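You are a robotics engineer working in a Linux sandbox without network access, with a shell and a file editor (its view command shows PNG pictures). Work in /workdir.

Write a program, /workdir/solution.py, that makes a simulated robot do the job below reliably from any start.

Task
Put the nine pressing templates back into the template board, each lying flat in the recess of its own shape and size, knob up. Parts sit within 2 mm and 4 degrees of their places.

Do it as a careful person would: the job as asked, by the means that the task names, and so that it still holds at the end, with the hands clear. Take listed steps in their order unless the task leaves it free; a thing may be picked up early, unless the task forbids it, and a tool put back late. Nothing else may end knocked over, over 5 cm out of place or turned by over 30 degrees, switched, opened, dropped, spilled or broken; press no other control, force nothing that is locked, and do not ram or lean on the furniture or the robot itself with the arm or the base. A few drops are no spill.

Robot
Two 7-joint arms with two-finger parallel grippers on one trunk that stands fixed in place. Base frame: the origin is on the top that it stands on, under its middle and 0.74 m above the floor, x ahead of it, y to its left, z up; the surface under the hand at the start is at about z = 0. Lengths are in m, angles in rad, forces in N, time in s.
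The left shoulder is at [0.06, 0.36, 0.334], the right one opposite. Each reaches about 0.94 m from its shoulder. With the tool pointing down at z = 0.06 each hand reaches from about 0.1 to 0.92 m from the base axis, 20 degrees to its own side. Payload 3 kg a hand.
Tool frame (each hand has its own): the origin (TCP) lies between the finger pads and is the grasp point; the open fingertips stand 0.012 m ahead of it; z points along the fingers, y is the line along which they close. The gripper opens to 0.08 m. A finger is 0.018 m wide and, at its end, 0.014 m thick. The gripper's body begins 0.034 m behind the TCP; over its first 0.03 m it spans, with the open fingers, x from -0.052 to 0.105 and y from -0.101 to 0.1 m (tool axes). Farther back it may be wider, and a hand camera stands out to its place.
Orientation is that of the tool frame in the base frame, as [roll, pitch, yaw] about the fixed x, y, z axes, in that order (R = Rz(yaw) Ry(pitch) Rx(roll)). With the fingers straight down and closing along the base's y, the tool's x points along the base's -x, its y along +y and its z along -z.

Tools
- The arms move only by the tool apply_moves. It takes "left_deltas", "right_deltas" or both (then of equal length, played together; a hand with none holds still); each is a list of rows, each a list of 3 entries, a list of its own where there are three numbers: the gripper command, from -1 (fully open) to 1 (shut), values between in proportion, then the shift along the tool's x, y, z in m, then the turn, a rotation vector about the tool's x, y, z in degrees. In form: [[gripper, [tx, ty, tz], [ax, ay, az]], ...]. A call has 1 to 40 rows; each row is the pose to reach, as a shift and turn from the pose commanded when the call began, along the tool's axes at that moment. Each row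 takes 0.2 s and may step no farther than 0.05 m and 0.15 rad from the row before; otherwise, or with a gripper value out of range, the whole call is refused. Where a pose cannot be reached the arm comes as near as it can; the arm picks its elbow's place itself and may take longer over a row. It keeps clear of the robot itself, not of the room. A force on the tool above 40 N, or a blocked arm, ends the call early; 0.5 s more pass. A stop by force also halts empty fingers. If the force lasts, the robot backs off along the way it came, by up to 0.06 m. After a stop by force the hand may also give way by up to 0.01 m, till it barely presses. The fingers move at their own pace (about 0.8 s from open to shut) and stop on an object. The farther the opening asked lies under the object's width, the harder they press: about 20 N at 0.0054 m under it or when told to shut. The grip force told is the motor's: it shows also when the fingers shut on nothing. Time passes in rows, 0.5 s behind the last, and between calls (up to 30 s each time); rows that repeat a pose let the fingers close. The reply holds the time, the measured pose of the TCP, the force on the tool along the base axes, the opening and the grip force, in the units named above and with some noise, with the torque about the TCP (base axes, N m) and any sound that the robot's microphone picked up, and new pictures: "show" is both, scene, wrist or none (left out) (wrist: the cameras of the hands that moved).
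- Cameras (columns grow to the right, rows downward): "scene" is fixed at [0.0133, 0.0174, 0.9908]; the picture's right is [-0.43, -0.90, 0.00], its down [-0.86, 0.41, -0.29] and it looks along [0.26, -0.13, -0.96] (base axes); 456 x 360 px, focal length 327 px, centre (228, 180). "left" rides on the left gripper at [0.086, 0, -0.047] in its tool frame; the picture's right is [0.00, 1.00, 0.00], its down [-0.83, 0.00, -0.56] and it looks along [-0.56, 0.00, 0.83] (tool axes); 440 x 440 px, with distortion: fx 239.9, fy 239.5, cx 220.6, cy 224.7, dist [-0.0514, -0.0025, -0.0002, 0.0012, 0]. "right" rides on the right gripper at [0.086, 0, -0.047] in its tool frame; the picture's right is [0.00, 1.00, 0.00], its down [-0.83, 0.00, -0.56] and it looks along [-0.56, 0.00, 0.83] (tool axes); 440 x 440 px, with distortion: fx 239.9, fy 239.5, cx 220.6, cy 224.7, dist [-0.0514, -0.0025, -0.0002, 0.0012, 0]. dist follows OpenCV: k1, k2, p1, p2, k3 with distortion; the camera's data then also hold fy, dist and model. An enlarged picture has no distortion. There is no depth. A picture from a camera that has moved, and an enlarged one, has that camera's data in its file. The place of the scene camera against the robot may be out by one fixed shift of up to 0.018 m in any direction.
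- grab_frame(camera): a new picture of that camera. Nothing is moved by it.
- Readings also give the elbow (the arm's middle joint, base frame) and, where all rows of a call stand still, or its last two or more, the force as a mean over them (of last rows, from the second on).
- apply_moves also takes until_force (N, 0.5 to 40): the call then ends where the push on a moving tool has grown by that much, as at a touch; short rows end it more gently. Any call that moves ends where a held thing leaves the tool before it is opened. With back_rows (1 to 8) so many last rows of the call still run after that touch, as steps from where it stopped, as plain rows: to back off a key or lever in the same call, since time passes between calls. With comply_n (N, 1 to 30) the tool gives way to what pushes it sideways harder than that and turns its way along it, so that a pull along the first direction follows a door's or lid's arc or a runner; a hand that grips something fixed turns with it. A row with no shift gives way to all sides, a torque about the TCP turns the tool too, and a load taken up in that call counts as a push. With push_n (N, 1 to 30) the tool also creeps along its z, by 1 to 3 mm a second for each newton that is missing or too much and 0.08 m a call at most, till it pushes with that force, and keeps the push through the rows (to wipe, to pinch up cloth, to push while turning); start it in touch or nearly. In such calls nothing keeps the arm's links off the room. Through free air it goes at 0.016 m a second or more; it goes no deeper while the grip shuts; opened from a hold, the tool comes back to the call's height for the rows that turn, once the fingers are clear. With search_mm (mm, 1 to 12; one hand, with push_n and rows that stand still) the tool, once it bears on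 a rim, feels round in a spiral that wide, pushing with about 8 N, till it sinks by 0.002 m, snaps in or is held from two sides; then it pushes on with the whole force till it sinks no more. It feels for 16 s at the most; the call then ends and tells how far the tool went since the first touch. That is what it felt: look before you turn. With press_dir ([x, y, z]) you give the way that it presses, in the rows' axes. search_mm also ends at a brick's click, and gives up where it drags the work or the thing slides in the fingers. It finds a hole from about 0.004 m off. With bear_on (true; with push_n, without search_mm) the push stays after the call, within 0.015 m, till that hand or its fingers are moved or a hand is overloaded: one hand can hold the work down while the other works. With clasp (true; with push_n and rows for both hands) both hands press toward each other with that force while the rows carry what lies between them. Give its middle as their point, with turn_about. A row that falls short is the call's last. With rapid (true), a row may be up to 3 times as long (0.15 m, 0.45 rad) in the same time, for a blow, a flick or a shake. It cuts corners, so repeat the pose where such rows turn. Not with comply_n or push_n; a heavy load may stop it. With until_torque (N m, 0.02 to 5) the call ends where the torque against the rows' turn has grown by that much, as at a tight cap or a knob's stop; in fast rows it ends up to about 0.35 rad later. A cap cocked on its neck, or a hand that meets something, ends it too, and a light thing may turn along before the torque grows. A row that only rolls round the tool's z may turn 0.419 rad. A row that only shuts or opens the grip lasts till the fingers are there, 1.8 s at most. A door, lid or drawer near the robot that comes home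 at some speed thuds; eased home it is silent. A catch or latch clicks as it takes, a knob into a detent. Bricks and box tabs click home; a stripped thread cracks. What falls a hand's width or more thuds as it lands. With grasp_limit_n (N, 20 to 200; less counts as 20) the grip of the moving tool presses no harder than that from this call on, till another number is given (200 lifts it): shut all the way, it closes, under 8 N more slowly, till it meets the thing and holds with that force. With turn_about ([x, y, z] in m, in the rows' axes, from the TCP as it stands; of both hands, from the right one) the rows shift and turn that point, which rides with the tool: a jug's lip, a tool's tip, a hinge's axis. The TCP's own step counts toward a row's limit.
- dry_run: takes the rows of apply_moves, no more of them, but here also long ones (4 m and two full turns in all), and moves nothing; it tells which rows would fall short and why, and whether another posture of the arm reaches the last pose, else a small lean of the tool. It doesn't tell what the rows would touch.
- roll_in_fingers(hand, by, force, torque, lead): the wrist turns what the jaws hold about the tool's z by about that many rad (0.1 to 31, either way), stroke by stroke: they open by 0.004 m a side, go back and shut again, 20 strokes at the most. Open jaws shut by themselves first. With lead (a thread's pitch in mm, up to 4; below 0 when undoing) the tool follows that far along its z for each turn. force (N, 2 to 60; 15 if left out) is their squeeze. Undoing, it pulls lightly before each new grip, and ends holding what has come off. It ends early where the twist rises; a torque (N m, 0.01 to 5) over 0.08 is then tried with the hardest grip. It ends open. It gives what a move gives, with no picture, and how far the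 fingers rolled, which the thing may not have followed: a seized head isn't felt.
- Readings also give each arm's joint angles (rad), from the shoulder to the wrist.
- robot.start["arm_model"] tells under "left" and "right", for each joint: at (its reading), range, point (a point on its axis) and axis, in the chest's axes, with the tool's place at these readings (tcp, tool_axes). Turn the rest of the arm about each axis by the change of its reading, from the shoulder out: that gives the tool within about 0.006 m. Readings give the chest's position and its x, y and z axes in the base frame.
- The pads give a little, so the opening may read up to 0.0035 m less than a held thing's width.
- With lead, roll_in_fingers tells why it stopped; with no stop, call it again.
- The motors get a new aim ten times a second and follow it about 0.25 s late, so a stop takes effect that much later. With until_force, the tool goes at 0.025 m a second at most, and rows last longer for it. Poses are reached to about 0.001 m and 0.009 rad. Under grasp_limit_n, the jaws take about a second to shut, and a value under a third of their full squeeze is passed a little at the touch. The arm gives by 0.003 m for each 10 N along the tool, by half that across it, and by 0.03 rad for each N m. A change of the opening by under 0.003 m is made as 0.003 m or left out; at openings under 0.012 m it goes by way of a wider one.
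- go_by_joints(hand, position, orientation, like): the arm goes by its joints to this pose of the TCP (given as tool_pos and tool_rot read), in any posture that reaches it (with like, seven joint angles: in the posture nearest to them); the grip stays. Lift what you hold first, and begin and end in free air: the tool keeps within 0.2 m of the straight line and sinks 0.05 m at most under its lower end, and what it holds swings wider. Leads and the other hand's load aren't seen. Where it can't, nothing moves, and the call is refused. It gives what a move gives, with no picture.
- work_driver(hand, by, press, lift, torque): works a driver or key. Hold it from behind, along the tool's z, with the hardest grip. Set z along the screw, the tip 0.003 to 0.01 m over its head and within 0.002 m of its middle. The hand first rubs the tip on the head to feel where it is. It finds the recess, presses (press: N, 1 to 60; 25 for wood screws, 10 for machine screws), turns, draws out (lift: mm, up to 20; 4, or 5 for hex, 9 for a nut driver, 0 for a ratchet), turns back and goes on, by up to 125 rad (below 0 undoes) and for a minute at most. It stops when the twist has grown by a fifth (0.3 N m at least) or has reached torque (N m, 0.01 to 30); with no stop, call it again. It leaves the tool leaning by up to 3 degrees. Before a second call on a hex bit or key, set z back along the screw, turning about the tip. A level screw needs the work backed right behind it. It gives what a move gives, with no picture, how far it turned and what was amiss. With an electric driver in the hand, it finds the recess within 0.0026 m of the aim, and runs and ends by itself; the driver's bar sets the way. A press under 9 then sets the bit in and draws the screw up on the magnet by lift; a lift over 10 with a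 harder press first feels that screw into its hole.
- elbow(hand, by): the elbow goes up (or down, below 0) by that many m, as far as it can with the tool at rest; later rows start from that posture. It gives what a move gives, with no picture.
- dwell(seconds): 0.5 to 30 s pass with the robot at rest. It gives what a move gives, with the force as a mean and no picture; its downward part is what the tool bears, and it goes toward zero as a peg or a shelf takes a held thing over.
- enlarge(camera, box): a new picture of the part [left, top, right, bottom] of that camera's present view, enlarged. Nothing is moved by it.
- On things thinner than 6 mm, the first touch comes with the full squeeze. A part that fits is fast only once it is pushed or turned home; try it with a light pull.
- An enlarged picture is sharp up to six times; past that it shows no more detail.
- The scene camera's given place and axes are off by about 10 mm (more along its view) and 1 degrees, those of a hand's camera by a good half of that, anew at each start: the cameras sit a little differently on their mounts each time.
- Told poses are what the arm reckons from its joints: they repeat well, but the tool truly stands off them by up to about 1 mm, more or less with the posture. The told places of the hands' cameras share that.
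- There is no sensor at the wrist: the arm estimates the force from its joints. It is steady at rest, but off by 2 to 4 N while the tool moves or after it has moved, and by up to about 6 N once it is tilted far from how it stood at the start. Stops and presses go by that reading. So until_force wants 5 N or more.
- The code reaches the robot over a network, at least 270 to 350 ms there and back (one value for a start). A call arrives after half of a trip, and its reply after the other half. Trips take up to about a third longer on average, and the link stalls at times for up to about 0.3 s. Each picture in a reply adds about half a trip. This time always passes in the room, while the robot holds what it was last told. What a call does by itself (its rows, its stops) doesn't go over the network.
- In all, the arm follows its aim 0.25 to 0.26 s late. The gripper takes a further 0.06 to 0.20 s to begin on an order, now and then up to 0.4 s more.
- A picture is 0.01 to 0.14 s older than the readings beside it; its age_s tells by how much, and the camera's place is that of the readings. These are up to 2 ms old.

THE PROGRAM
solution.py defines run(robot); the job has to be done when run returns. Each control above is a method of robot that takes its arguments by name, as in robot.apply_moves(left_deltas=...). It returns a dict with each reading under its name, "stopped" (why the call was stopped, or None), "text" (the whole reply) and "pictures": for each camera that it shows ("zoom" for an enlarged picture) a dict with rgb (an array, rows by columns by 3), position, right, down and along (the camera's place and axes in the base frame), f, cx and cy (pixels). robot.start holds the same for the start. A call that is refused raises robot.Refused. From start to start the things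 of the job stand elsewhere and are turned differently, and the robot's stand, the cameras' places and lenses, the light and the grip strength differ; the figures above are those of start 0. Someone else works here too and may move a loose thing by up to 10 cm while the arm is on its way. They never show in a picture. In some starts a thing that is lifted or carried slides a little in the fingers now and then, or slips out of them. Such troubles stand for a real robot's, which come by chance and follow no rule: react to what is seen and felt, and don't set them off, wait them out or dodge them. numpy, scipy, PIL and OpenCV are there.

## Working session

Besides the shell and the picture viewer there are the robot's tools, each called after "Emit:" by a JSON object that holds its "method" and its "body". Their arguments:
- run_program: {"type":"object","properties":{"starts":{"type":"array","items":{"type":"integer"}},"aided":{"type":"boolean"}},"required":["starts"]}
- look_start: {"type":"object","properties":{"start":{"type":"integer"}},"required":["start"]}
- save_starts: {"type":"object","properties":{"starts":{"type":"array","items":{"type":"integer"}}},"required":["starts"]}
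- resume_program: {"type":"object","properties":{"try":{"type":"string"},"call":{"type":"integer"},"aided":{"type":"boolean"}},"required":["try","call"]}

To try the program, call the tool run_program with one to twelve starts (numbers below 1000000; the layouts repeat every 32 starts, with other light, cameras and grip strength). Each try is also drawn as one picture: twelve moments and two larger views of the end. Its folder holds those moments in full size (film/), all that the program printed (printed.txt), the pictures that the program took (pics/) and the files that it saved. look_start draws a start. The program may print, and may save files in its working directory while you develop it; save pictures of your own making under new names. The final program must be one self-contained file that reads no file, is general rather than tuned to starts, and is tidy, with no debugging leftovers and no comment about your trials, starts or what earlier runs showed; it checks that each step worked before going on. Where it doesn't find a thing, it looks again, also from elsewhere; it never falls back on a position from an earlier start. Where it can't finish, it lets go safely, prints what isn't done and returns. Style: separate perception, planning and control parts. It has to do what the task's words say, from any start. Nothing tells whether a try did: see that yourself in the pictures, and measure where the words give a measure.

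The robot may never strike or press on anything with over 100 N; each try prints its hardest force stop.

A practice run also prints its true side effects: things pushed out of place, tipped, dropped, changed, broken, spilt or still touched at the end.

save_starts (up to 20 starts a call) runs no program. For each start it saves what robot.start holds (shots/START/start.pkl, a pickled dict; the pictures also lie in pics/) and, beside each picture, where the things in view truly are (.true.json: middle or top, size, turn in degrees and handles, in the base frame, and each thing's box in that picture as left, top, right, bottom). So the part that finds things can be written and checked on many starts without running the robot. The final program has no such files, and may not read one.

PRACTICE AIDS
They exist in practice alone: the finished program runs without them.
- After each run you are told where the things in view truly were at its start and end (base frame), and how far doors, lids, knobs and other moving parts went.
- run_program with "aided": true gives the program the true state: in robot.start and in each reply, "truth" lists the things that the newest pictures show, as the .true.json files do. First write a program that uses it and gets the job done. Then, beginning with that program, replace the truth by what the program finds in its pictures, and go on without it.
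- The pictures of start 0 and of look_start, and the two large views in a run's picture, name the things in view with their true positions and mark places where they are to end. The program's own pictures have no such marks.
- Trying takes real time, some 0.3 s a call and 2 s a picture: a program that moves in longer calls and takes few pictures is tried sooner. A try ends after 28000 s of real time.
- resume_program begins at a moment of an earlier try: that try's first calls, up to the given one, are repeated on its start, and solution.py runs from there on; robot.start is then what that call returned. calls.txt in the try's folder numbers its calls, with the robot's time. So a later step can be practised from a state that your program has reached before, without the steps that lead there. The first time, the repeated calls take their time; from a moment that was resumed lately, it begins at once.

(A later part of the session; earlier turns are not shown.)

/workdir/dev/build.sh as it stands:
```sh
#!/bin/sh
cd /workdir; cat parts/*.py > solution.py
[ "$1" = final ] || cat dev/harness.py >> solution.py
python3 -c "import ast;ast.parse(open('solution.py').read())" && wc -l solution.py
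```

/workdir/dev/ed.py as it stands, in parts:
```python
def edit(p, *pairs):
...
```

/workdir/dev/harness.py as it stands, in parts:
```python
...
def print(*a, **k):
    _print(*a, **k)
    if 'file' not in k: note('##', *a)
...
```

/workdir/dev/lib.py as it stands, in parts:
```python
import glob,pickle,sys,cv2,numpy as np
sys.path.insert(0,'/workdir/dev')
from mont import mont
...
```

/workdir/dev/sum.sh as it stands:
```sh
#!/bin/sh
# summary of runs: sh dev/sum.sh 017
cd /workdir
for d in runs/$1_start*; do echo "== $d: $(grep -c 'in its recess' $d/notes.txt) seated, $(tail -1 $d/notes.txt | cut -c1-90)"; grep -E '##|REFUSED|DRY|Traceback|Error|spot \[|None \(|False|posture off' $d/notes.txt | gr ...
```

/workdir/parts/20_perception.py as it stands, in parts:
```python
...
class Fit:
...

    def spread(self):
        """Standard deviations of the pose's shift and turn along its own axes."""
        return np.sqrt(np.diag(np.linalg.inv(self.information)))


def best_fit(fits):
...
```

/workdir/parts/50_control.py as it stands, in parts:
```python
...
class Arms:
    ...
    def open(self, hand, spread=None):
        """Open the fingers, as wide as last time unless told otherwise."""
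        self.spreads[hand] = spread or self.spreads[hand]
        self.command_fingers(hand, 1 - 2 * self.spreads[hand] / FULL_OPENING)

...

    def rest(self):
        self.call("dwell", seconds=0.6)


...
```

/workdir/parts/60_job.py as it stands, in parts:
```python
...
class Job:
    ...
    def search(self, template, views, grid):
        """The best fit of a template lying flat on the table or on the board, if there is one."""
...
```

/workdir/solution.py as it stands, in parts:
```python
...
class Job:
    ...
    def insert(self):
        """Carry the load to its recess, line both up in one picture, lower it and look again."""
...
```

Emit:
{"method": "run_program", "body": {"starts": [2,7,10,11,15,19,21,30,31], "aided": true}}

```text
start 2: the program ran to its end; ended at 577 s after 343 calls; force stops 0; side effects: none; picture: runs/024_start2/film.png
truly, at the start (base frame, m): template board middle [0.396, -0.097, 0.01], turned -88.0 degrees; cuff template middle [0.502, -0.395, 0.012], turned -111.0 degrees; placket template middle [0.204, -0.109, 0.012], turned 88.0 degrees; flap template middle [0.159, 0.155, 0.012], turned -101.0 degrees; red collar template middle [0.325, -0.351, 0.012], turned -127.0 degrees; round pocket template middle [0.343, 0.098, 0.012], turned 129.0 degrees; green collar template middle [0.091, -0.101, 0.012], turned -162.0 degrees; small pocket template middle [0.239, -0.287, 0.012], turned 75.0 degrees; medium pocket template middle [0.183, 0.066, 0.012], turned -131.0 degrees; large pocket template middle [0.1, -0.218, 0.012], turned 67.0 degrees; template leaflet middle [0.641, -0.115, 0.133], turned -90.0 degrees; brass punch middle [0.498, -0.5, 0.038], turned -90.0 degrees; black die middle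 [0.446, -0.5, 0.024], turned -90.0 degrees; black punch middle [0.498, -0.55, 0.038], turned -90.0 degrees; brass die middle [0.446, -0.55, 0.024], turned -90.0 degrees; punch block middle [0.472, -0.525, 0.012], turned -90.0 degrees
truly, at the end (base frame, m): template board middle [0.396, -0.097, 0.01], turned -88.0 degrees; cuff template middle [0.319, -0.012, 0.026], turned -88.0 degrees; placket template middle [0.323, -0.1, 0.026], turned -88.0 degrees; flap template middle [0.325, -0.188, 0.026], turned -86.0 degrees; red collar template middle [0.392, -0.01, 0.026], turned -88.0 degrees; round pocket template middle [0.397, -0.097, 0.026], turned -88.0 degrees; green collar template middle [0.399, -0.184, 0.026], turned -87.0 degrees; small pocket template middle [0.466, -0.006, 0.026], turned -88.0 degrees; medium pocket template middle [0.471, -0.093, 0.026], turned -88.0 degrees; large pocket template middle [0.475, -0.182, 0.026], turned -88.0 degrees; black punch middle [0.498, -0.55, 0.038], turned -90.0 degrees; brass punch middle [0.498, -0.5, 0.038], turned -90.0 degrees; brass die middle [0.446, -0.55, 0.024], turned -90.0 degrees; black die middle [0.446, -0.5, 0.024], turned -90.0 degrees; punch block middle [0.472, -0.525, 0.012], turned -90.0 degrees; slug pan middle [0.345, -0.614, 0.007], turned -96.0 degrees
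medium pocket: in its recess
round pocket: in its recess
flap: in its recess
cuff: in its recess
placket: in its recess
green collar: in its recess
red collar: in its recess
small pocket: it stayed 4.1 mm above its seat
small pocket: in its recess
large pocket: in its recess
All templates are in their recesses.

start 7: the program ran to its end; ended at 505 s after 310 calls; force stops 0; side effects: none; picture: runs/024_start7/film.png
truly, at the start (base frame, m): template board middle [0.407, -0.083, 0.01], turned -90.0 degrees; cuff template middle [0.201, -0.192, 0.012], turned -156.0 degrees; placket template middle [0.168, 0.131, 0.012], turned -61.0 degrees; flap template middle [0.165, 0.02, 0.012], turned -26.0 degrees; red collar template middle [0.476, -0.398, 0.012], turned -41.0 degrees; round pocket template middle [0.237, -0.091, 0.012], turned -80.0 degrees; green collar template middle [0.357, 0.159, 0.012], turned 59.0 degrees; small pocket template middle [0.298, -0.322, 0.012], turned -61.0 degrees; medium pocket template middle [0.123, -0.121, 0.012], turned 179.0 degrees; large pocket template middle [0.384, -0.353, 0.012], turned 28.0 degrees; template leaflet middle [0.643, -0.096, 0.133], turned -90.0 degrees; brass punch middle [0.498, -0.5, 0.038], turned -90.0 degrees; black die middle [0.446, -0.5, 0.024], turned -90.0 degrees; black punch middle [0.498, -0.55, 0.038], turned -90.0 degrees; punch block middle [0.472, -0.525, 0.012], turned -90.0 degrees; cone cup middle [0.462, 0.227, 0.007], turned -90.0 degrees
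truly, at the end (base frame, m): template board middle [0.407, -0.083, 0.01], turned -90.0 degrees; cuff template middle [0.333, 0.005, 0.026], turned -90.0 degrees; placket template middle [0.332, -0.083, 0.026], turned -90.0 degrees; flap template middle [0.332, -0.171, 0.026], turned -90.0 degrees; red collar template middle [0.407, 0.005, 0.026], turned -90.0 degrees; round pocket template middle [0.407, -0.083, 0.026], turned -90.0 degrees; green collar template middle [0.406, -0.17, 0.026], turned -90.0 degrees; small pocket template middle [0.482, 0.004, 0.026], turned -90.0 degrees; medium pocket template middle [0.481, -0.083, 0.026], turned -90.0 degrees; large pocket template middle [0.481, -0.171, 0.026], turned -90.0 degrees; black punch middle [0.498, -0.55, 0.038], turned -90.0 degrees; brass punch middle [0.498, -0.5, 0.038], turned -90.0 degrees; brass die middle [0.446, -0.55, 0.024], turned -90.0 degrees; black die middle [0.446, -0.5, 0.024], turned -90.0 degrees; punch block middle [0.472, -0.525, 0.012], turned -90.0 degrees; slug pan middle [0.345, -0.614, 0.007], turned -96.0 degrees
placket: in its recess
round pocket: in its recess
flap: in its recess
large pocket: in its recess
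red collar: in its recess
green collar: in its recess
medium pocket: in its recess
cuff: in its recess
small pocket: in its recess
All templates are in their recesses.

start 10: the program ran to its end; ended at 579 s after 343 calls; force stops 0; side effects: none; picture: runs/024_start10/film.png
truly, at the start (base frame, m): template board middle [0.401, -0.099, 0.01], turned -89.0 degrees; cuff template middle [0.483, -0.32, 0.012], turned 75.0 degrees; placket template middle [0.194, -0.132, 0.012], turned 88.0 degrees; flap template middle [0.128, -0.055, 0.012], turned 84.0 degrees; red collar template middle [0.309, -0.346, 0.012], turned 12.0 degrees; round pocket template middle [0.366, 0.1, 0.012], turned -133.0 degrees; green collar template middle [0.116, 0.045, 0.012], turned 23.0 degrees; small pocket template middle [0.398, -0.347, 0.012], turned -7.0 degrees; medium pocket template middle [0.226, 0.006, 0.012], turned 49.0 degrees; large pocket template middle [0.197, -0.237, 0.012], turned -89.0 degrees; brass punch middle [0.498, -0.5, 0.038], turned -90.0 degrees; black die middle [0.446, -0.5, 0.024], turned -90.0 degrees; black punch middle [0.498, -0.55, 0.038], turned -90.0 degrees; brass die middle [0.446, -0.55, 0.024], turned -90.0 degrees; template leaflet middle [0.638, -0.111, 0.133], turned -88.0 degrees; punch block middle [0.472, -0.525, 0.012], turned -90.0 degrees
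truly, at the end (base frame, m): template board middle [0.401, -0.099, 0.01], turned -89.0 degrees; cuff template middle [0.326, -0.013, 0.026], turned -88.0 degrees; placket template middle [0.327, -0.101, 0.026], turned -89.0 degrees; flap template middle [0.329, -0.189, 0.026], turned -88.0 degrees; red collar template middle [0.399, -0.012, 0.026], turned -88.0 degrees; round pocket template middle [0.401, -0.099, 0.026], turned -89.0 degrees; green collar template middle [0.402, -0.186, 0.026], turned -88.0 degrees; small pocket template middle [0.474, -0.009, 0.026], turned -88.0 degrees; medium pocket template middle [0.476, -0.097, 0.026], turned -88.0 degrees; large pocket template middle [0.477, -0.186, 0.026], turned -89.0 degrees; black punch middle [0.498, -0.55, 0.038], turned -90.0 degrees; brass punch middle [0.498, -0.5, 0.038], turned -90.0 degrees; brass die middle [0.446, -0.55, 0.024], turned -90.0 degrees; black die middle [0.446, -0.5, 0.024], turned -90.0 degrees; punch block middle [0.472, -0.525, 0.012], turned -90.0 degrees; slug pan middle [0.345, -0.614, 0.007], turned -96.0 degrees
round pocket: in its recess
medium pocket: in its recess
cuff: in its recess
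green collar: in its recess
placket: the move was stopped: stopped (left hand): the held thing left the tool; the commanded pose is now the measured one
placket: it has left the fingers
placket: in its recess
red collar: in its recess
small pocket: the move was stopped: stopped (left hand): the held thing left the tool; the commanded pose is now the measured one
small pocket: it has left the fingers
small pocket: in its recess
flap: in its recess
large pocket: in its recess
All templates are in their recesses.

start 11: the program ran to its end; ended at 557 s after 328 calls; force stops 0; side effects: none; picture: runs/024_start11/film.png
truly, at the start (base frame, m): template board middle [0.396, -0.117, 0.01], turned -91.0 degrees; cuff template middle [0.362, -0.363, 0.012], turned 14.0 degrees; placket template middle [0.122, -0.15, 0.012], turned 159.0 degrees; flap template middle [0.209, 0.141, 0.012], turned 127.0 degrees; red collar template middle [0.211, -0.346, 0.012], turned -47.0 degrees; round pocket template middle [0.488, 0.107, 0.012], turned 12.0 degrees; green collar template middle [0.208, -0.107, 0.012], turned -74.0 degrees; small pocket template middle [0.563, -0.356, 0.012], turned -144.0 degrees; medium pocket template middle [0.366, 0.102, 0.012], turned 177.0 degrees; large pocket template middle [0.136, 0.011, 0.012], turned -118.0 degrees; brass punch middle [0.498, -0.5, 0.038], turned -90.0 degrees; template leaflet middle [0.638, -0.087, 0.133], turned -90.0 degrees; black punch middle [0.498, -0.55, 0.038], turned -90.0 degrees; black die middle [0.446, -0.5, 0.024], turned -90.0 degrees; brass die middle [0.446, -0.55, 0.024], turned -90.0 degrees; punch block middle [0.472, -0.525, 0.012], turned -90.0 degrees
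truly, at the end (base frame, m): template board middle [0.396, -0.117, 0.01], turned -91.0 degrees; cuff template middle [0.323, -0.028, 0.026], turned -91.0 degrees; placket template middle [0.322, -0.117, 0.026], turned -90.0 degrees; flap template middle [0.32, -0.205, 0.026], turned -91.0 degrees; red collar template middle [0.396, -0.03, 0.026], turned -91.0 degrees; round pocket template middle [0.396, -0.118, 0.026], turned -91.0 degrees; green collar template middle [0.394, -0.204, 0.026], turned -90.0 degrees; small pocket template middle [0.471, -0.03, 0.026], turned -91.0 degrees; medium pocket template middle [0.47, -0.118, 0.026], turned -91.0 degrees; large pocket template middle [0.469, -0.207, 0.026], turned -91.0 degrees; black punch middle [0.498, -0.55, 0.038], turned -90.0 degrees; brass punch middle [0.498, -0.5, 0.038], turned -90.0 degrees; brass die middle [0.446, -0.55, 0.024], turned -90.0 degrees; black die middle [0.446, -0.5, 0.024], turned -90.0 degrees; punch block middle [0.472, -0.525, 0.012], turned -90.0 degrees; slug pan middle [0.345, -0.614, 0.007], turned -96.0 degrees
medium pocket: in its recess
round pocket: in its recess
green collar: in its recess
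flap: in its recess
cuff: in its recess
large pocket: in its recess
small pocket: in its recess
placket: in its recess
red collar: in its recess
All templates are in their recesses.

start 15: the program ran to its end; ended at 493 s after 303 calls; force stops 0; side effects: none; picture: runs/024_start15/film.png
truly, at the start (base frame, m): template board middle [0.41, -0.144, 0.01], turned -90.0 degrees; cuff template middle [0.462, -0.364, 0.012], turned 54.0 degrees; placket template middle [0.213, -0.145, 0.012], turned -155.0 degrees; flap template middle [0.206, 0.171, 0.012], turned -27.0 degrees; red collar template middle [0.249, -0.366, 0.012], turned -103.0 degrees; round pocket template middle [0.476, 0.066, 0.012], turned 18.0 degrees; green collar template middle [0.208, 0.021, 0.012], turned 80.0 degrees; medium pocket template middle [0.371, 0.111, 0.012], turned -31.0 degrees; large pocket template middle [0.349, -0.362, 0.012], turned 86.0 degrees; template leaflet middle [0.641, -0.115, 0.133], turned -90.0 degrees; brass punch middle [0.498, -0.5, 0.038], turned -90.0 degrees; black punch middle [0.498, -0.55, 0.038], turned -90.0 degrees; black die middle [0.446, -0.5, 0.024], turned -90.0 degrees; brass die middle [0.446, -0.55, 0.024], turned -90.0 degrees; punch block middle [0.472, -0.525, 0.012], turned -90.0 degrees; eyelet jig leaflet middle [0.656, -0.7, 0.14], turned -90.0 degrees
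truly, at the end (base frame, m): template board middle [0.41, -0.144, 0.01], turned -90.0 degrees; cuff template middle [0.336, -0.055, 0.026], turned -89.0 degrees; placket template middle [0.336, -0.144, 0.026], turned -89.0 degrees; flap template middle [0.335, -0.232, 0.026], turned -89.0 degrees; red collar template middle [0.409, -0.057, 0.026], turned -90.0 degrees; round pocket template middle [0.411, -0.143, 0.026], turned -89.0 degrees; green collar template middle [0.41, -0.23, 0.026], turned -90.0 degrees; small pocket template middle [0.484, -0.055, 0.026], turned -90.0 degrees; medium pocket template middle [0.485, -0.142, 0.026], turned -90.0 degrees; large pocket template middle [0.485, -0.231, 0.026], turned -90.0 degrees; black punch middle [0.498, -0.55, 0.038], turned -90.0 degrees; brass punch middle [0.498, -0.5, 0.038], turned -90.0 degrees; brass die middle [0.446, -0.55, 0.024], turned -90.0 degrees; black die middle [0.446, -0.5, 0.024], turned -90.0 degrees; punch block middle [0.472, -0.525, 0.012], turned -90.0 degrees; slug pan middle [0.345, -0.614, 0.007], turned -96.0 degrees
medium pocket: in its recess
round pocket: in its recess
green collar: in its recess
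cuff: in its recess
flap: it stayed 3.4 mm above its seat
flap: in its recess
placket: in its recess
large pocket: in its recess
red collar: in its recess
small pocket: in its recess
All templates are in their recesses.

start 19: the program ran to its end; ended at 567 s after 322 calls; force stops 0; side effects: none; picture: runs/024_start19/film.png
truly, at the start (base frame, m): template board middle [0.393, -0.129, 0.01], turned -89.0 degrees; cuff template middle [0.466, -0.37, 0.012], turned 16.0 degrees; placket template middle [0.224, 0.007, 0.012], turned -100.0 degrees; flap template middle [0.124, -0.046, 0.012], turned -34.0 degrees; red collar template middle [0.167, -0.252, 0.012], turned 7.0 degrees; round pocket template middle [0.502, 0.148, 0.012], turned 16.0 degrees; green collar template middle [0.376, 0.15, 0.012], turned -9.0 degrees; small pocket template middle [0.351, -0.355, 0.012], turned -128.0 degrees; medium pocket template middle [0.317, 0.065, 0.012], turned 150.0 degrees; large pocket template middle [0.223, -0.373, 0.012], turned -158.0 degrees; cone cup middle [0.462, 0.227, 0.007], turned -90.0 degrees; template leaflet middle [0.632, -0.117, 0.133], turned -89.0 degrees; brass punch middle [0.498, -0.5, 0.038], turned -90.0 degrees; cone cup middle [0.462, 0.315, 0.007], turned -90.0 degrees; felt pad middle [0.353, 0.241, 0.021], turned -90.0 degrees; black punch middle [0.498, -0.55, 0.038], turned -90.0 degrees
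truly, at the end (base frame, m): template board middle [0.393, -0.129, 0.01], turned -89.0 degrees; cuff template middle [0.319, -0.042, 0.026], turned -89.0 degrees; placket template middle [0.319, -0.13, 0.026], turned -89.0 degrees; flap template middle [0.319, -0.218, 0.026], turned -89.0 degrees; red collar template middle [0.391, -0.041, 0.026], turned -90.0 degrees; round pocket template middle [0.393, -0.13, 0.026], turned -89.0 degrees; green collar template middle [0.393, -0.216, 0.026], turned -90.0 degrees; small pocket template middle [0.467, -0.041, 0.026], turned -89.0 degrees; medium pocket template middle [0.467, -0.129, 0.026], turned -89.0 degrees; large pocket template middle [0.468, -0.217, 0.026], turned -89.0 degrees; black punch middle [0.498, -0.55, 0.038], turned -90.0 degrees; brass punch middle [0.498, -0.5, 0.038], turned -90.0 degrees; brass die middle [0.446, -0.55, 0.024], turned -90.0 degrees; black die middle [0.446, -0.5, 0.024], turned -90.0 degrees; punch block middle [0.472, -0.525, 0.012], turned -90.0 degrees; slug pan middle [0.345, -0.614, 0.007], turned -96.0 degrees
placket: in its recess
green collar: in its recess
cuff: in its recess
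round pocket: in its recess
medium pocket: in its recess
flap: in its recess
small pocket: in its recess
red collar: in its recess
large pocket: in its recess
All templates are in their recesses.

start 21: the program ran to its end; ended at 537 s after 303 calls; force stops 0; side effects: none; picture: runs/024_start21/film.png
truly, at the start (base frame, m): template board middle [0.409, -0.106, 0.01], turned -89.0 degrees; cuff template middle [0.464, -0.311, 0.012], turned 25.0 degrees; placket template middle [0.236, -0.318, 0.012], turned 56.0 degrees; flap template middle [0.247, 0.06, 0.012], turned -106.0 degrees; red collar template middle [0.218, -0.131, 0.012], turned -138.0 degrees; round pocket template middle [0.499, 0.084, 0.012], turned 6.0 degrees; green collar template middle [0.405, 0.105, 0.012], turned -99.0 degrees; small pocket template middle [0.393, -0.412, 0.012], turned 38.0 degrees; medium pocket template middle [0.144, 0.056, 0.012], turned -91.0 degrees; large pocket template middle [0.203, -0.224, 0.012], turned -143.0 degrees; template leaflet middle [0.641, -0.115, 0.133], turned -90.0 degrees; brass punch middle [0.498, -0.5, 0.038], turned -90.0 degrees; black die middle [0.446, -0.5, 0.024], turned -90.0 degrees; punch block middle [0.472, -0.525, 0.012], turned -90.0 degrees; black punch middle [0.498, -0.55, 0.038], turned -90.0 degrees; brass die middle [0.446, -0.55, 0.024], turned -90.0 degrees
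truly, at the end (base frame, m): template board middle [0.409, -0.106, 0.01], turned -89.0 degrees; cuff template middle [0.333, -0.019, 0.026], turned -89.0 degrees; placket template middle [0.335, -0.108, 0.026], turned -89.0 degrees; flap template middle [0.336, -0.195, 0.026], turned -89.0 degrees; red collar template middle [0.407, -0.019, 0.026], turned -89.0 degrees; round pocket template middle [0.409, -0.105, 0.026], turned -89.0 degrees; green collar template middle [0.411, -0.193, 0.026], turned -88.0 degrees; small pocket template middle [0.482, -0.016, 0.026], turned -88.0 degrees; medium pocket template middle [0.483, -0.104, 0.026], turned -89.0 degrees; large pocket template middle [0.485, -0.192, 0.026], turned -89.0 degrees; black punch middle [0.498, -0.55, 0.038], turned -90.0 degrees; brass punch middle [0.498, -0.5, 0.038], turned -90.0 degrees; brass die middle [0.446, -0.55, 0.024], turned -90.0 degrees; black die middle [0.446, -0.5, 0.024], turned -90.0 degrees; punch block middle [0.472, -0.525, 0.012], turned -90.0 degrees; slug pan middle [0.345, -0.614, 0.007], turned -96.0 degrees
green collar: in its recess
cuff: in its recess
medium pocket: in its recess
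flap: in its recess
round pocket: in its recess
small pocket: in its recess
red collar: in its recess
placket: in its recess
large pocket: in its recess
All templates are in their recesses.

start 30: the program ran to its end; ended at 571 s after 331 calls; force stops 0; side effects: none; picture: runs/024_start30/film.png
truly, at the start (base frame, m): template board middle [0.4, -0.165, 0.01], turned -90.0 degrees; cuff template middle [0.441, -0.388, 0.012], turned -90.0 degrees; placket template middle [0.179, -0.212, 0.012], turned -134.0 degrees; flap template middle [0.213, -0.332, 0.012], turned -66.0 degrees; red collar template middle [0.386, -0.425, 0.012], turned 84.0 degrees; round pocket template middle [0.111, -0.078, 0.012], turned 31.0 degrees; green collar template middle [0.424, 0.069, 0.012], turned 58.0 degrees; small pocket template middle [0.285, -0.374, 0.012], turned 75.0 degrees; medium pocket template middle [0.254, 0.016, 0.012], turned 93.0 degrees; large pocket template middle [0.197, -0.106, 0.012], turned 10.0 degrees; template leaflet middle [0.641, -0.165, 0.133], turned -90.0 degrees; brass punch middle [0.498, -0.55, 0.038], turned -90.0 degrees; black die middle [0.446, -0.55, 0.024], turned -90.0 degrees; black punch middle [0.498, -0.6, 0.038], turned -90.0 degrees; brass die middle [0.446, -0.6, 0.024], turned -90.0 degrees; punch block middle [0.472, -0.575, 0.012], turned -90.0 degrees
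truly, at the end (base frame, m): template board middle [0.4, -0.165, 0.01], turned -90.0 degrees; cuff template middle [0.326, -0.077, 0.026], turned -91.0 degrees; placket template middle [0.325, -0.166, 0.026], turned -90.0 degrees; flap template middle [0.325, -0.254, 0.026], turned -90.0 degrees; red collar template middle [0.399, -0.078, 0.026], turned -90.0 degrees; round pocket template middle [0.4, -0.165, 0.026], turned -90.0 degrees; green collar template middle [0.399, -0.252, 0.026], turned -90.0 degrees; small pocket template middle [0.474, -0.077, 0.026], turned -91.0 degrees; medium pocket template middle [0.475, -0.165, 0.026], turned -90.0 degrees; large pocket template middle [0.474, -0.253, 0.026], turned -89.0 degrees; brass punch middle [0.498, -0.55, 0.038], turned -90.0 degrees; black punch middle [0.498, -0.6, 0.038], turned -90.0 degrees; black die middle [0.446, -0.55, 0.024], turned -90.0 degrees; brass die middle [0.446, -0.6, 0.024], turned -90.0 degrees; punch block middle [0.472, -0.575, 0.012], turned -90.0 degrees
cuff: in its recess
medium pocket: in its recess
green collar: in its recess
red collar: the fingers are empty
red collar: it has left the fingers
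red collar: in its recess
large pocket: in its recess
round pocket: the move was stopped: stopped (left hand): the held thing left the tool; the commanded pose is now the measured one
round pocket: it has left the fingers
round pocket: in its recess
small pocket: in its recess
placket: in its recess
flap: in its recess
All templates are in their recesses.

start 31: the program ran to its end; ended at 543 s after 330 calls; force stops 0; side effects: none; picture: runs/024_start31/film.png
truly, at the start (base frame, m): template board middle [0.4, -0.115, 0.01], turned -90.0 degrees; cuff template middle [0.393, -0.317, 0.012], turned 177.0 degrees; placket template middle [0.232, -0.346, 0.012], turned 101.0 degrees; flap template middle [0.164, 0.035, 0.012], turned 112.0 degrees; red collar template middle [0.446, -0.403, 0.012], turned -59.0 degrees; round pocket template middle [0.491, 0.12, 0.012], turned 127.0 degrees; green collar template middle [0.358, 0.109, 0.012], turned -70.0 degrees; small pocket template middle [0.486, -0.301, 0.012], turned 177.0 degrees; medium pocket template middle [0.27, 0.132, 0.012], turned 148.0 degrees; large pocket template middle [0.192, -0.244, 0.012], turned -121.0 degrees; template leaflet middle [0.641, -0.115, 0.133], turned -90.0 degrees; cone cup middle [0.462, 0.227, 0.007], turned -90.0 degrees; brass punch middle [0.498, -0.5, 0.038], turned -90.0 degrees; black punch middle [0.498, -0.55, 0.038], turned -90.0 degrees; black die middle [0.446, -0.5, 0.024], turned -90.0 degrees; felt pad middle [0.353, 0.241, 0.021], turned -90.0 degrees
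truly, at the end (base frame, m): template board middle [0.4, -0.115, 0.01], turned -90.0 degrees; cuff template middle [0.326, -0.027, 0.026], turned -90.0 degrees; placket template middle [0.326, -0.116, 0.026], turned -90.0 degrees; flap template middle [0.326, -0.202, 0.026], turned -90.0 degrees; red collar template middle [0.399, -0.027, 0.026], turned -90.0 degrees; round pocket template middle [0.401, -0.114, 0.026], turned -90.0 degrees; green collar template middle [0.399, -0.201, 0.026], turned -90.0 degrees; small pocket template middle [0.474, -0.026, 0.026], turned -90.0 degrees; medium pocket template middle [0.474, -0.115, 0.026], turned -90.0 degrees; large pocket template middle [0.474, -0.203, 0.026], turned -90.0 degrees; black punch middle [0.498, -0.55, 0.038], turned -90.0 degrees; brass punch middle [0.498, -0.5, 0.038], turned -90.0 degrees; brass die middle [0.446, -0.55, 0.024], turned -90.0 degrees; black die middle [0.446, -0.5, 0.024], turned -90.0 degrees; punch block middle [0.472, -0.525, 0.012], turned -90.0 degrees; slug pan middle [0.345, -0.614, 0.007], turned -96.0 degrees
green collar: the fingers didn't close on it
green collar: it doesn't lie where it was seen before
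green collar: in its recess
cuff: in its recess
red collar: in its recess
medium pocket: in its recess
round pocket: in its recess
flap: in its recess
small pocket: in its recess
placket: in its recess
large pocket: in its recess
All templates are in their recesses.
```

```bash
cd /workdir; sh dev/sum.sh 024; for r in 2 15; do echo; grep -B4 -A8 'it stayed' runs/024_start$r/notes.txt | cut -c1-190; done; echo; grep -B6 -A10 "didn't close" runs/024_start31/notes.txt | cut -c1-200
```

```text
== runs/024_start10: 9 seated, [579s c343 p70] ## All templates are in their recesses.
[307s c183 p42] posture off [ 0.86  0.36  0.29  2.32 -0.22  0.49 -0.59] [ 0.06 -0.   -0.01  0.01  0.01 -0.01  0.68]
[307s c183 p42] ## placket: the move was stopped: stopped (left hand): the held thing left the tool; the commanded pose is now the measured one
[307s c183 p42] ## placket: it has left the fingers
[418s c247 p53] posture off [ 0.73  0.86  0.41  1.38 -0.36  0.96 -1.89] [ 0.08  0.16  0.03 -0.23 -0.07  0.08 -0.84]
[418s c247 p53] ## small pocket: the move was stopped: stopped (left hand): the held thing left the tool; the commanded pose is now the measured one
[418s c247 p53] ## small pocket: it has left the fingers
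== runs/024_start11: 9 seated, [557s c328 p66] ## All templates are in their recesses.
[218s c118 p29] posture off [ 0.79 -0.01  0.22  2.84  0.11  0.56  0.1 ] [-0.29 -0.    0.29  0.    0.02 -0.   -0.02]
[353s c203 p43] posture off [ 0.29 -0.03  0.59  2.71  0.03  0.46 -2.92] [ 0.42  0.   -0.42 -0.   -0.03 -0.    0.03]
== runs/024_start15: 9 seated, [493s c303 p63] ## All templates are in their recesses.
[289s c175 p40] ## flap: it stayed 3.4 mm above its seat
== runs/024_start19: 9 seated, [567s c322 p64] ## All templates are in their recesses.
[473s c270 p56] plan large pocket 5.1 right flip 0 lean 0.85 spot [252.9  61.1   0. ] y-70.0 t0.0 (2.9s)
== runs/024_start2: 9 seated, [576s c343 p67] ## All templates are in their recesses.
[459s c271 p55] ## small pocket: it stayed 4.1 mm above its seat
[478s c285 p57] plan large pocket 5.8 right flip 0 lean 0.85 spot [216.8 -57.3   0. ] y50.0 t0.0 (4.2s)
== runs/024_start21: 9 seated, [536s c303 p63] ## All templates are in their recesses.
[195s c104 p27] posture off [ 0.47  0.01  0.04  2.66  0.    0.47 -1.55] [-0.23  0.    0.23 -0.   -0.    0.01  0.  ]
[345s c190 p41] posture off [-0.86 -0.    0.71  2.92  0.    0.23 -1.67] [ 0.33  0.   -0.33 -0.    0.    0.   -0.  ]
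== runs/024_start30: 9 seated, [571s c331 p67] ## All templates are in their recesses.
[245s c141 p34] ## red collar: the fingers are empty
[245s c141 p34] ## red collar: it has left the fingers
[249s c143 p34] posture off [-0.25  0.02  0.12  2.35 -0.08  1.37 -0.1 ] [ 0.26 -0.   -0.26  0.    0.01 -0.   -0.  ]
[383s c219 p48] posture off [ 0.96  0.39  0.25  2.26 -0.18  0.51 -0.03] [ 0.07 -0.08  0.02  0.14 -0.01 -0.06 -0.77]
[383s c219 p48] ## round pocket: the move was stopped: stopped (left hand): the held thing left the tool; the commanded pose is now the measured one
[383s c219 p48] ## round pocket: it has left the fingers
== runs/024_start31: 9 seated, [542s c330 p69] ## All templates are in their recesses.
[145s c79 p22] ## green collar: the fingers didn't close on it
[152s c84 p23] refit_template green collar None (0.1s)
[154s c86 p24] ## green collar: it doesn't lie where it was seen before
== runs/024_start7: 9 seated, [505s c310 p63] ## All templates are in their recesses.

[450s c265 p55] fit_grip small pocket sup 1.00 n45 change [ 0.9 -0.1 -2. ] [ 0.  -0.2  0.5] w0.0146 (0.0s)
[450s c265 p55] sight_board [397.3 -97.3  19.2] y-87.6 t0.1 sup 0.87 n174 (0.0s)
[459s c271 p55] stopped apply_moves stopped in row 6 (left hand): the force on the tool changed by as much as was as
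[459s c271 p55] lower height 4.1 off [ 0.3 -0.6  4.1] [ 0.2 -0.3 -0.1] F[0.0, -1.1, -1.2] q[ 0.54  0.53  0.17  2.21 -0.21  0.42  1.1 ] (10.4s)
[459s c271 p55] ## small pocket: it stayed 4.1 mm above its seat
[464s c275 p56] fit_grip small pocket sup 0.96 n45 change [ 0.  -0.1 -0.5] [0.  0.1 0. ] w0.0146 (0.0s)
[464s c275 p56] sight_board [397.1 -97.1  19.2] y-87.6 t0.1 sup 0.87 n173 (0.1s)
[472s c281 p56] stopped apply_moves stopped in row 7 (left hand): the force on the tool changed by as much as was as
[472s c281 p56] lower height 3.5 off [-0.5 -0.6  3.5] [ 0.2 -0.3 -0.4] F[-2.8, -1.6, -1.3] q[ 0.54  0.53  0.17  2.21 -0.21  0.41  1.09] (11.2s)
[478s c285 p57] sight_board [397.1 -97.2  19. ] y-87.7 t0.1 sup 0.93 n126 (0.0s)
[478s c285 p57] is_seated small pocket True sup 0.98 n83 [ 0.2 -0.7  0.4] [ 0.1 -0.   0. ] tilt 0.2 TRUE [466.  -6.  26.] y-88.0 t0 (0.1s)
[478s c285 p57] ## small pocket: in its recess
[478s c285 p57] plan large pocket 5.8 right flip 0 lean 0.85 spot [216.8 -57.3   0. ] y50.0 t0.0 (4.2s)

[284s c171 p40] fit_grip flap sup 0.96 n70 change [-0.2 -0.2  0.2] [0.  0.2 0.1] w0.0147 (0.0s)
[284s c171 p40] sight_board [ 410.8 -143.3   19.8] y-89.7 t0.2 sup 0.83 n219 (0.1s)
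[289s c175 p40] stopped apply_moves stopped in row 7 (right hand): the force on the tool changed by as much as was a
[289s c175 p40] lower height 3.4 off [-0.3  0.1  3.4] [0.1 0.  0.1] F[1.3, 0.3, 0.9] q[0.14 0.18 0.26 2.83 0.13 0.38 0.27] (6.9s)
[289s c175 p40] ## flap: it stayed 3.4 mm above its seat
[295s c179 p41] fit_grip flap sup 0.97 n71 change [-0.6 -0.2  0.2] [ 0.   0.6 -0.2] w0.0145 (0.0s)
[295s c179 p41] sight_board [ 410.8 -143.2   19.7] y-89.7 t0.2 sup 0.84 n220 (0.1s)
[301s c183 p41] stopped apply_moves stopped in row 8 (right hand): the force on the tool changed by as much as was a
[301s c183 p41] lower height 0.2 off [-0.4 -0.4  0.2] [-0.2  0.  -0. ] F[1.9, 2.6, 2.7] q[ 0.48  0.19 -0.04  2.82  0.28  0.39  0.17] (7.4s)
[307s c187 p42] sight_board [ 411.1 -143.5   19.6] y-89.8 t0.0 sup 0.92 n133 (0.1s)
[307s c187 p42] is_seated flap True sup 1.00 n105 [-0.2 -0.4 -0. ] [-0.   0.   0.2] tilt 0.9 TRUE [ 335. -232.   26.] y-89.0 t0 (0.1s)
[307s c187 p42] ## flap: in its recess
[307s c187 p42] plan placket 1.5 left flip 0 lean 0.00 spot None (2.7s)

[108s c71 p21] search green collar [358.4 109.    1.3] y-69.8 t0.1 0.8 (1.2s)
[108s c71 p21] search cuff [ 392.6 -317.3    0.6] y176.7 t0.1 0.9 (15.5s)
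[108s c71 p21] search placket [ 232.1 -345.6    0.5] y99.9 t0.2 0.93 (9.3s)
[108s c71 p21] search flap [162.9  34.9   0.7] y112.0 t0.3 0.95 (1.5s)
[108s c71 p21] plan green collar 0.4 right flip 0 lean 0.00 spot None (1.6s)
[138s c75 p22] refit_template green collar sup 1.00 n122 [359.  109.    1.2] y-69.7 t0.0 TRUE [358. 109.  12.] y-70.0 t0 (0.1s)
[145s c79 p22] ## green collar: the fingers didn't close on it
[148s c81 p22] plan green collar 0.4 right flip 0 lean 0.00 spot None (0.8s)
[152s c84 p23] refit_template green collar None (0.1s)
[154s c86 p24] search green collar [382.3  62.8   2.3] y-66.2 t0.3 0.99 (0.3s)
[154s c86 p24] refit_template green collar sup 0.93 n113 [382.5  62.9   1.6] y-66.2 t0.0 TRUE [382.  63.  12.] y-67.0 t0 (0.0s)
[154s c86 p24] ## green collar: it doesn't lie where it was seen before
[154s c86 p24] plan green collar 0.3 right flip 0 lean 0.00 spot None (0.4s)
[160s c89 p25] refit_template green collar sup 0.98 n119 [382.2  63.2   0.9] y-67.0 t0.0 TRUE [382.  63.  12.] y-67.0 t0 (0.1s)
[170s c96 p26] fit_grip green collar sup 0.98 n53 change [ 0.  -0.1  0.3] [-0.   0.1  0.1] w0.0146 (0.0s)
[174s c99 p27] fit_grip green collar sup 0.67 n36 change [ 0.2 -0.2  0. ] [-0.  -0.  -0.1] w0.0146 (0.1s)
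[174s c99 p27] sight_board [ 399.7 -113.6   19.3] y-90.0 t0.1 sup 0.77 n360 (0.0s)
```

```bash
cd /workdir; for n in 022 023 024; do python3 - <<E
import re,glob,numpy as np
v=[];h=[]
for f in glob.glob('runs/${n}_start*/notes.txt'):
    for l in open(f):
        m=re.search(r'lower height (\S+) off \[([^\]]*)\]',l)
        if m: h.append(float(m.group(1))); v.append([float(x) for x in m.group(2).split()])
v=np.array(v);h=np.array(h)
print('$n',len(h),'h>3:',(h>3).sum(),'h>1.5',(h>1.5).sum(),'median h',np.median(h),'rms off',np.sqrt((v[:,:2]**2).mean(0)).round(2), 'off>0.8', (np.hypot(v[:,0],v[:,1])>0.8).sum())
E
done
```

```text
022 66 h>3: 2 h>1.5 3 median h 0.35 rms off [0.4  0.36] off>0.8 9
023 84 h>3: 6 h>1.5 10 median h 0.3 rms off [0.38 0.41] off>0.8 11
024 85 h>3: 3 h>1.5 6 median h 0.4 rms off [0.35 0.41] off>0.8 7
```

```bash
cd /workdir; sh dev/build.sh final; python3 - <<'E'
import ast,re,collections
src=open('solution.py').read(); tree=ast.parse(src)
words=collections.Counter(re.findall(r'[A-Za-z_][A-Za-z_0-9]*',src))
names=[]
for n in ast.walk(tree):
    if isinstance(n,(ast.FunctionDef,ast.ClassDef)): names.append(n.name)
    if isinstance(n,(ast.Import,ast.ImportFrom)): names+=[a.asname or a.name for a in n.names]
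for n in tree.body:
    if isinstance(n,ast.Assign):
        for t in n.targets: names+=[x.id for x in ast.walk(t) if isinstance(x,ast.Name)]
print('unused top-level:',[n for n in names if words[n]<2])
uses=collections.Counter([n.id for n in ast.walk(tree) if isinstance(n,ast.Name) and isinstance(n.ctx,ast.Load)]+[n.attr for n in ast.walk(tree) if isinstance(n,ast.Attribute) and isinstance(n.ctx,ast.Load)])
print('never loaded:',[n for n in names if uses[n]==0])
attrs={n.attr for n in ast.walk(tree) if isinstance(n,ast.Attribute) and isinstance(n.ctx,ast.Store)}
print('attrs never read',[a for a in attrs if uses[a]==0])
for f in ast.walk(tree):
    if isinstance(f,ast.FunctionDef):
        loads={n.id for n in ast.walk(f) if isinstance(n,ast.Name) and isinstance(n.ctx,ast.Load)}
        stores={n.id for n in ast.walk(f) if isinstance(n,ast.Name) and isinstance(n.ctx,ast.Store)}|{a.arg for a in f.args.args}
        un=stores-loads-{'_','self','cls'}
        if un: print(f.name,un)
import builtins
alln={n.id for n in ast.walk(tree) if isinstance(n,ast.Name) and isinstance(n.ctx,ast.Store)}|set(names)|{a.arg for n in ast.walk(tree) if isinstance(n,ast.arguments) for a in n.args+n.kwonlyargs+([n.vararg] if n.vararg else [])+([n.kwarg] if n.kwarg else [])}|{n.name for n in ast.walk(tree) if isinstance(n,ast.ExceptHandler)}
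print('undefined',{n.id for n in ast.walk(tree) if isinstance(n,ast.Name)}-alln-set(dir(builtins)))
E
grep -nE 'open\(|truth|pickle|start [0-9]|run [0-9]|trial|TODO' solution.py; grep -n '#' solution.py | grep -v -- '-----' | cut -c1-150; grep -n 'spread()' solution.py dev/harness.py
```

```text
2559 solution.py
unused top-level: []
never loaded: ['__init__', '__init__', '__init__', '__init__', '__init__', '__init__', '__init__']
attrs never read []
likeness {'view', 'pose'}
undefined set()
1394:    def is_open(start, end):
1408:                                  lambda a, b: is_open(nodes[a], nodes[b]))
1447:                if not is_open(a, b):
1854:    def open(self, hand, spread=None):
2000:                self.arms.open(hand)
2452:        self.arms.open(hand, transfer.grasp.opening)
2520:        self.arms.open(hand)
31:# Shapes
140:# A recess wall from rim to felt: (distance outside the plate's outline, depth).
149:    outline: np.ndarray   # anticlockwise, seen from above
150:    seat: np.ndarray      # its pose in the board's frame, whose origin is the middle of the top
151:    tint: np.ndarray      # colour against a grey ground; zero for the black one
198:PALM = 0.034   # how far behind the TCP the gripper's body begins
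201:# The hand camera in the tool frame; its axes are the picture's right, its down and its view.
225:# Perception: pictures and colours
369:# Perception: fitting a shape to its edges
375:    support: float            # share of the visible outline that has an edge where it should
376:    count: int                # number of such edge points
377:    information: np.ndarray   # inverse covariance of a step from the pose
524:EDGE_NOISE = 1.5   # pixels; generous, since neighbouring edge points err together
568:# Perception: finding the board and the templates
719:# How far a held template may be off, in the tool's axes: the pads keep it centred and square.
757:    if template.is_black:   # its edges stand out little against the gap and the felt
763:# Perception: a template that has fallen and may lie in any way
876:# Perception: a hand camera's mount
907:# Perception: the heights of the things around
1051:# Planning: the arms' kinematics and bulk
1063:# Spheres (x, y, z, radius) about the shoulder, the elbow, the wrist and the TCP.
1081:# The robot keeps its arms this far from each other and from their feet.
1083:# Upright cylinders (x, y, radius, top, margin): the feet of the camera's post and of the arms.
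1087:# The post's bracket (middle, half size), and the pole that leans back from it.
1199:# Planning: clearances and routes
1202:# Gaps to: things measured by stereo; the table, the board and the knobs; the robot itself.
1217:        self.joints = {}          # hand -> its arm's joint angles
1218:        self.resting = {}         # hand -> its arm's joint angles while the other arm moves
1221:        self.balked = []          # (hand, joint angles) that the robot couldn't work from
1222:        self.limit = np.inf       # the x beyond which there may be a wall
1223:        self.wariness = 0.0       # a further gap to things, for an arm that has met one
1284:        to_own[:, :HAND_START - WRIST_START] += 0.04   # the joints' limits keep the forearm off
1462:# Planning: viewpoints, grasps and transfers
1469:# Ways to take a knob: (lean about the closing line, offsets along the tool's x and z, cost).
1471:# Ways that do for getting a template out of a corner, but not for putting it into its recess.
1476:FLIP_COST = 3.0   # flipping the wrist swings a load high and wide
1536:    hold: tuple = KNOB_HEAD           # the point that comes to lie midway between the fingers
1538:    opening: float = KNOB_OPENING     # of the fingers as they come
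1608:# Planning: fetching out a template that has toppled, leans on something or is hemmed in
1611:LEVEL = 0.05           # the tilt up to which a template counts as lying flat
1612:STEEP = 0.5            # from this tilt on it takes views from all sides to tell how it lies
1613:TOPPLED = 1.0          # the tilt from which a template counts as toppled
1614:RIGHTING_TILT = 0.87   # let go at this tilt or less, a template falls onto its underside
1615:SIDE_TILT = 2.2        # let go at this tilt, it comes to lie on its side
1617:PLATE_GRASP_COST = 2.0   # a template held by its plate may topple again as it is let go
1620:# Points of a finger's pad, along the tool's x and z.
1676:            if fits and tilt_of(tool) > 0.15:   # the slant sets the way that it is to be turned
1750:# Control
1778:        self.spreads = dict.fromkeys(HANDS, FULL_OPENING)   # how wide the fingers last opened
1913:# The job
1916:WORK_DEPTH = 0.32         # the arms go no farther than this behind the middle of the board
1930:    grip: np.ndarray          # its pose in the tool frame
1931:    refuge: np.ndarray        # where it can be laid down if need be
1932:    spot: np.ndarray = None   # where on the table it is to go, if not into its recess
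1941:        self.loose = {}           # template -> its pose, for those that lie about and are found
1945:        self.trails = {hand: [] for hand in HANDS}   # the postures that led from a parking place
1946:        self.stations = []        # points of the table that the survey looks down on
1949:    # -- the whole --
2029:    # -- getting about --
2143:    # -- the survey --
2230:    # -- looking --
2390:    # -- handling --
```

```bash
cd /workdir/dev; cat > /tmp/e.py <<'E'
import sys; sys.path.insert(0,'/workdir/dev')
from ed import edit
edit('parts/20_perception.py',
('''
    def spread(self):
        """Standard deviations of the pose's shift and turn along its own axes."""
        return np.sqrt(np.diag(np.linalg.inv(self.information)))
''',''))
edit('parts/50_control.py',
('''    def rest(self):
''','''    def rest(self):
        """Stand still until a picture, which lags a little, agrees with the readings."""
'''))
E
python3 /tmp/e.py; cd ..; sh dev/build.sh final; python3 - <<'E'
import ast,collections
tree=ast.parse(open('/workdir/solution.py').read())
uses=collections.Counter(n.attr for n in ast.walk(tree) if isinstance(n,ast.Attribute))
for c in tree.body:
    if isinstance(c,ast.ClassDef):
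        for f in c.body:
            if isinstance(f,ast.FunctionDef) and not uses[f.name] and f.name!='__init__': print(c.name,f.name)
            if isinstance(f,ast.AnnAssign) and not uses[f.target.id]: print(c.name,f.target.id)
E
awk 'length>100' solution.py | wc -l; python3 -c "import solution"; rm -rf __pycache__; cp solution.py /tmp/final_a.py; md5sum solution.py
```

```text
2556 solution.py
0
8b1fae01d24c35438ba3170b8eef5049  solution.py
```

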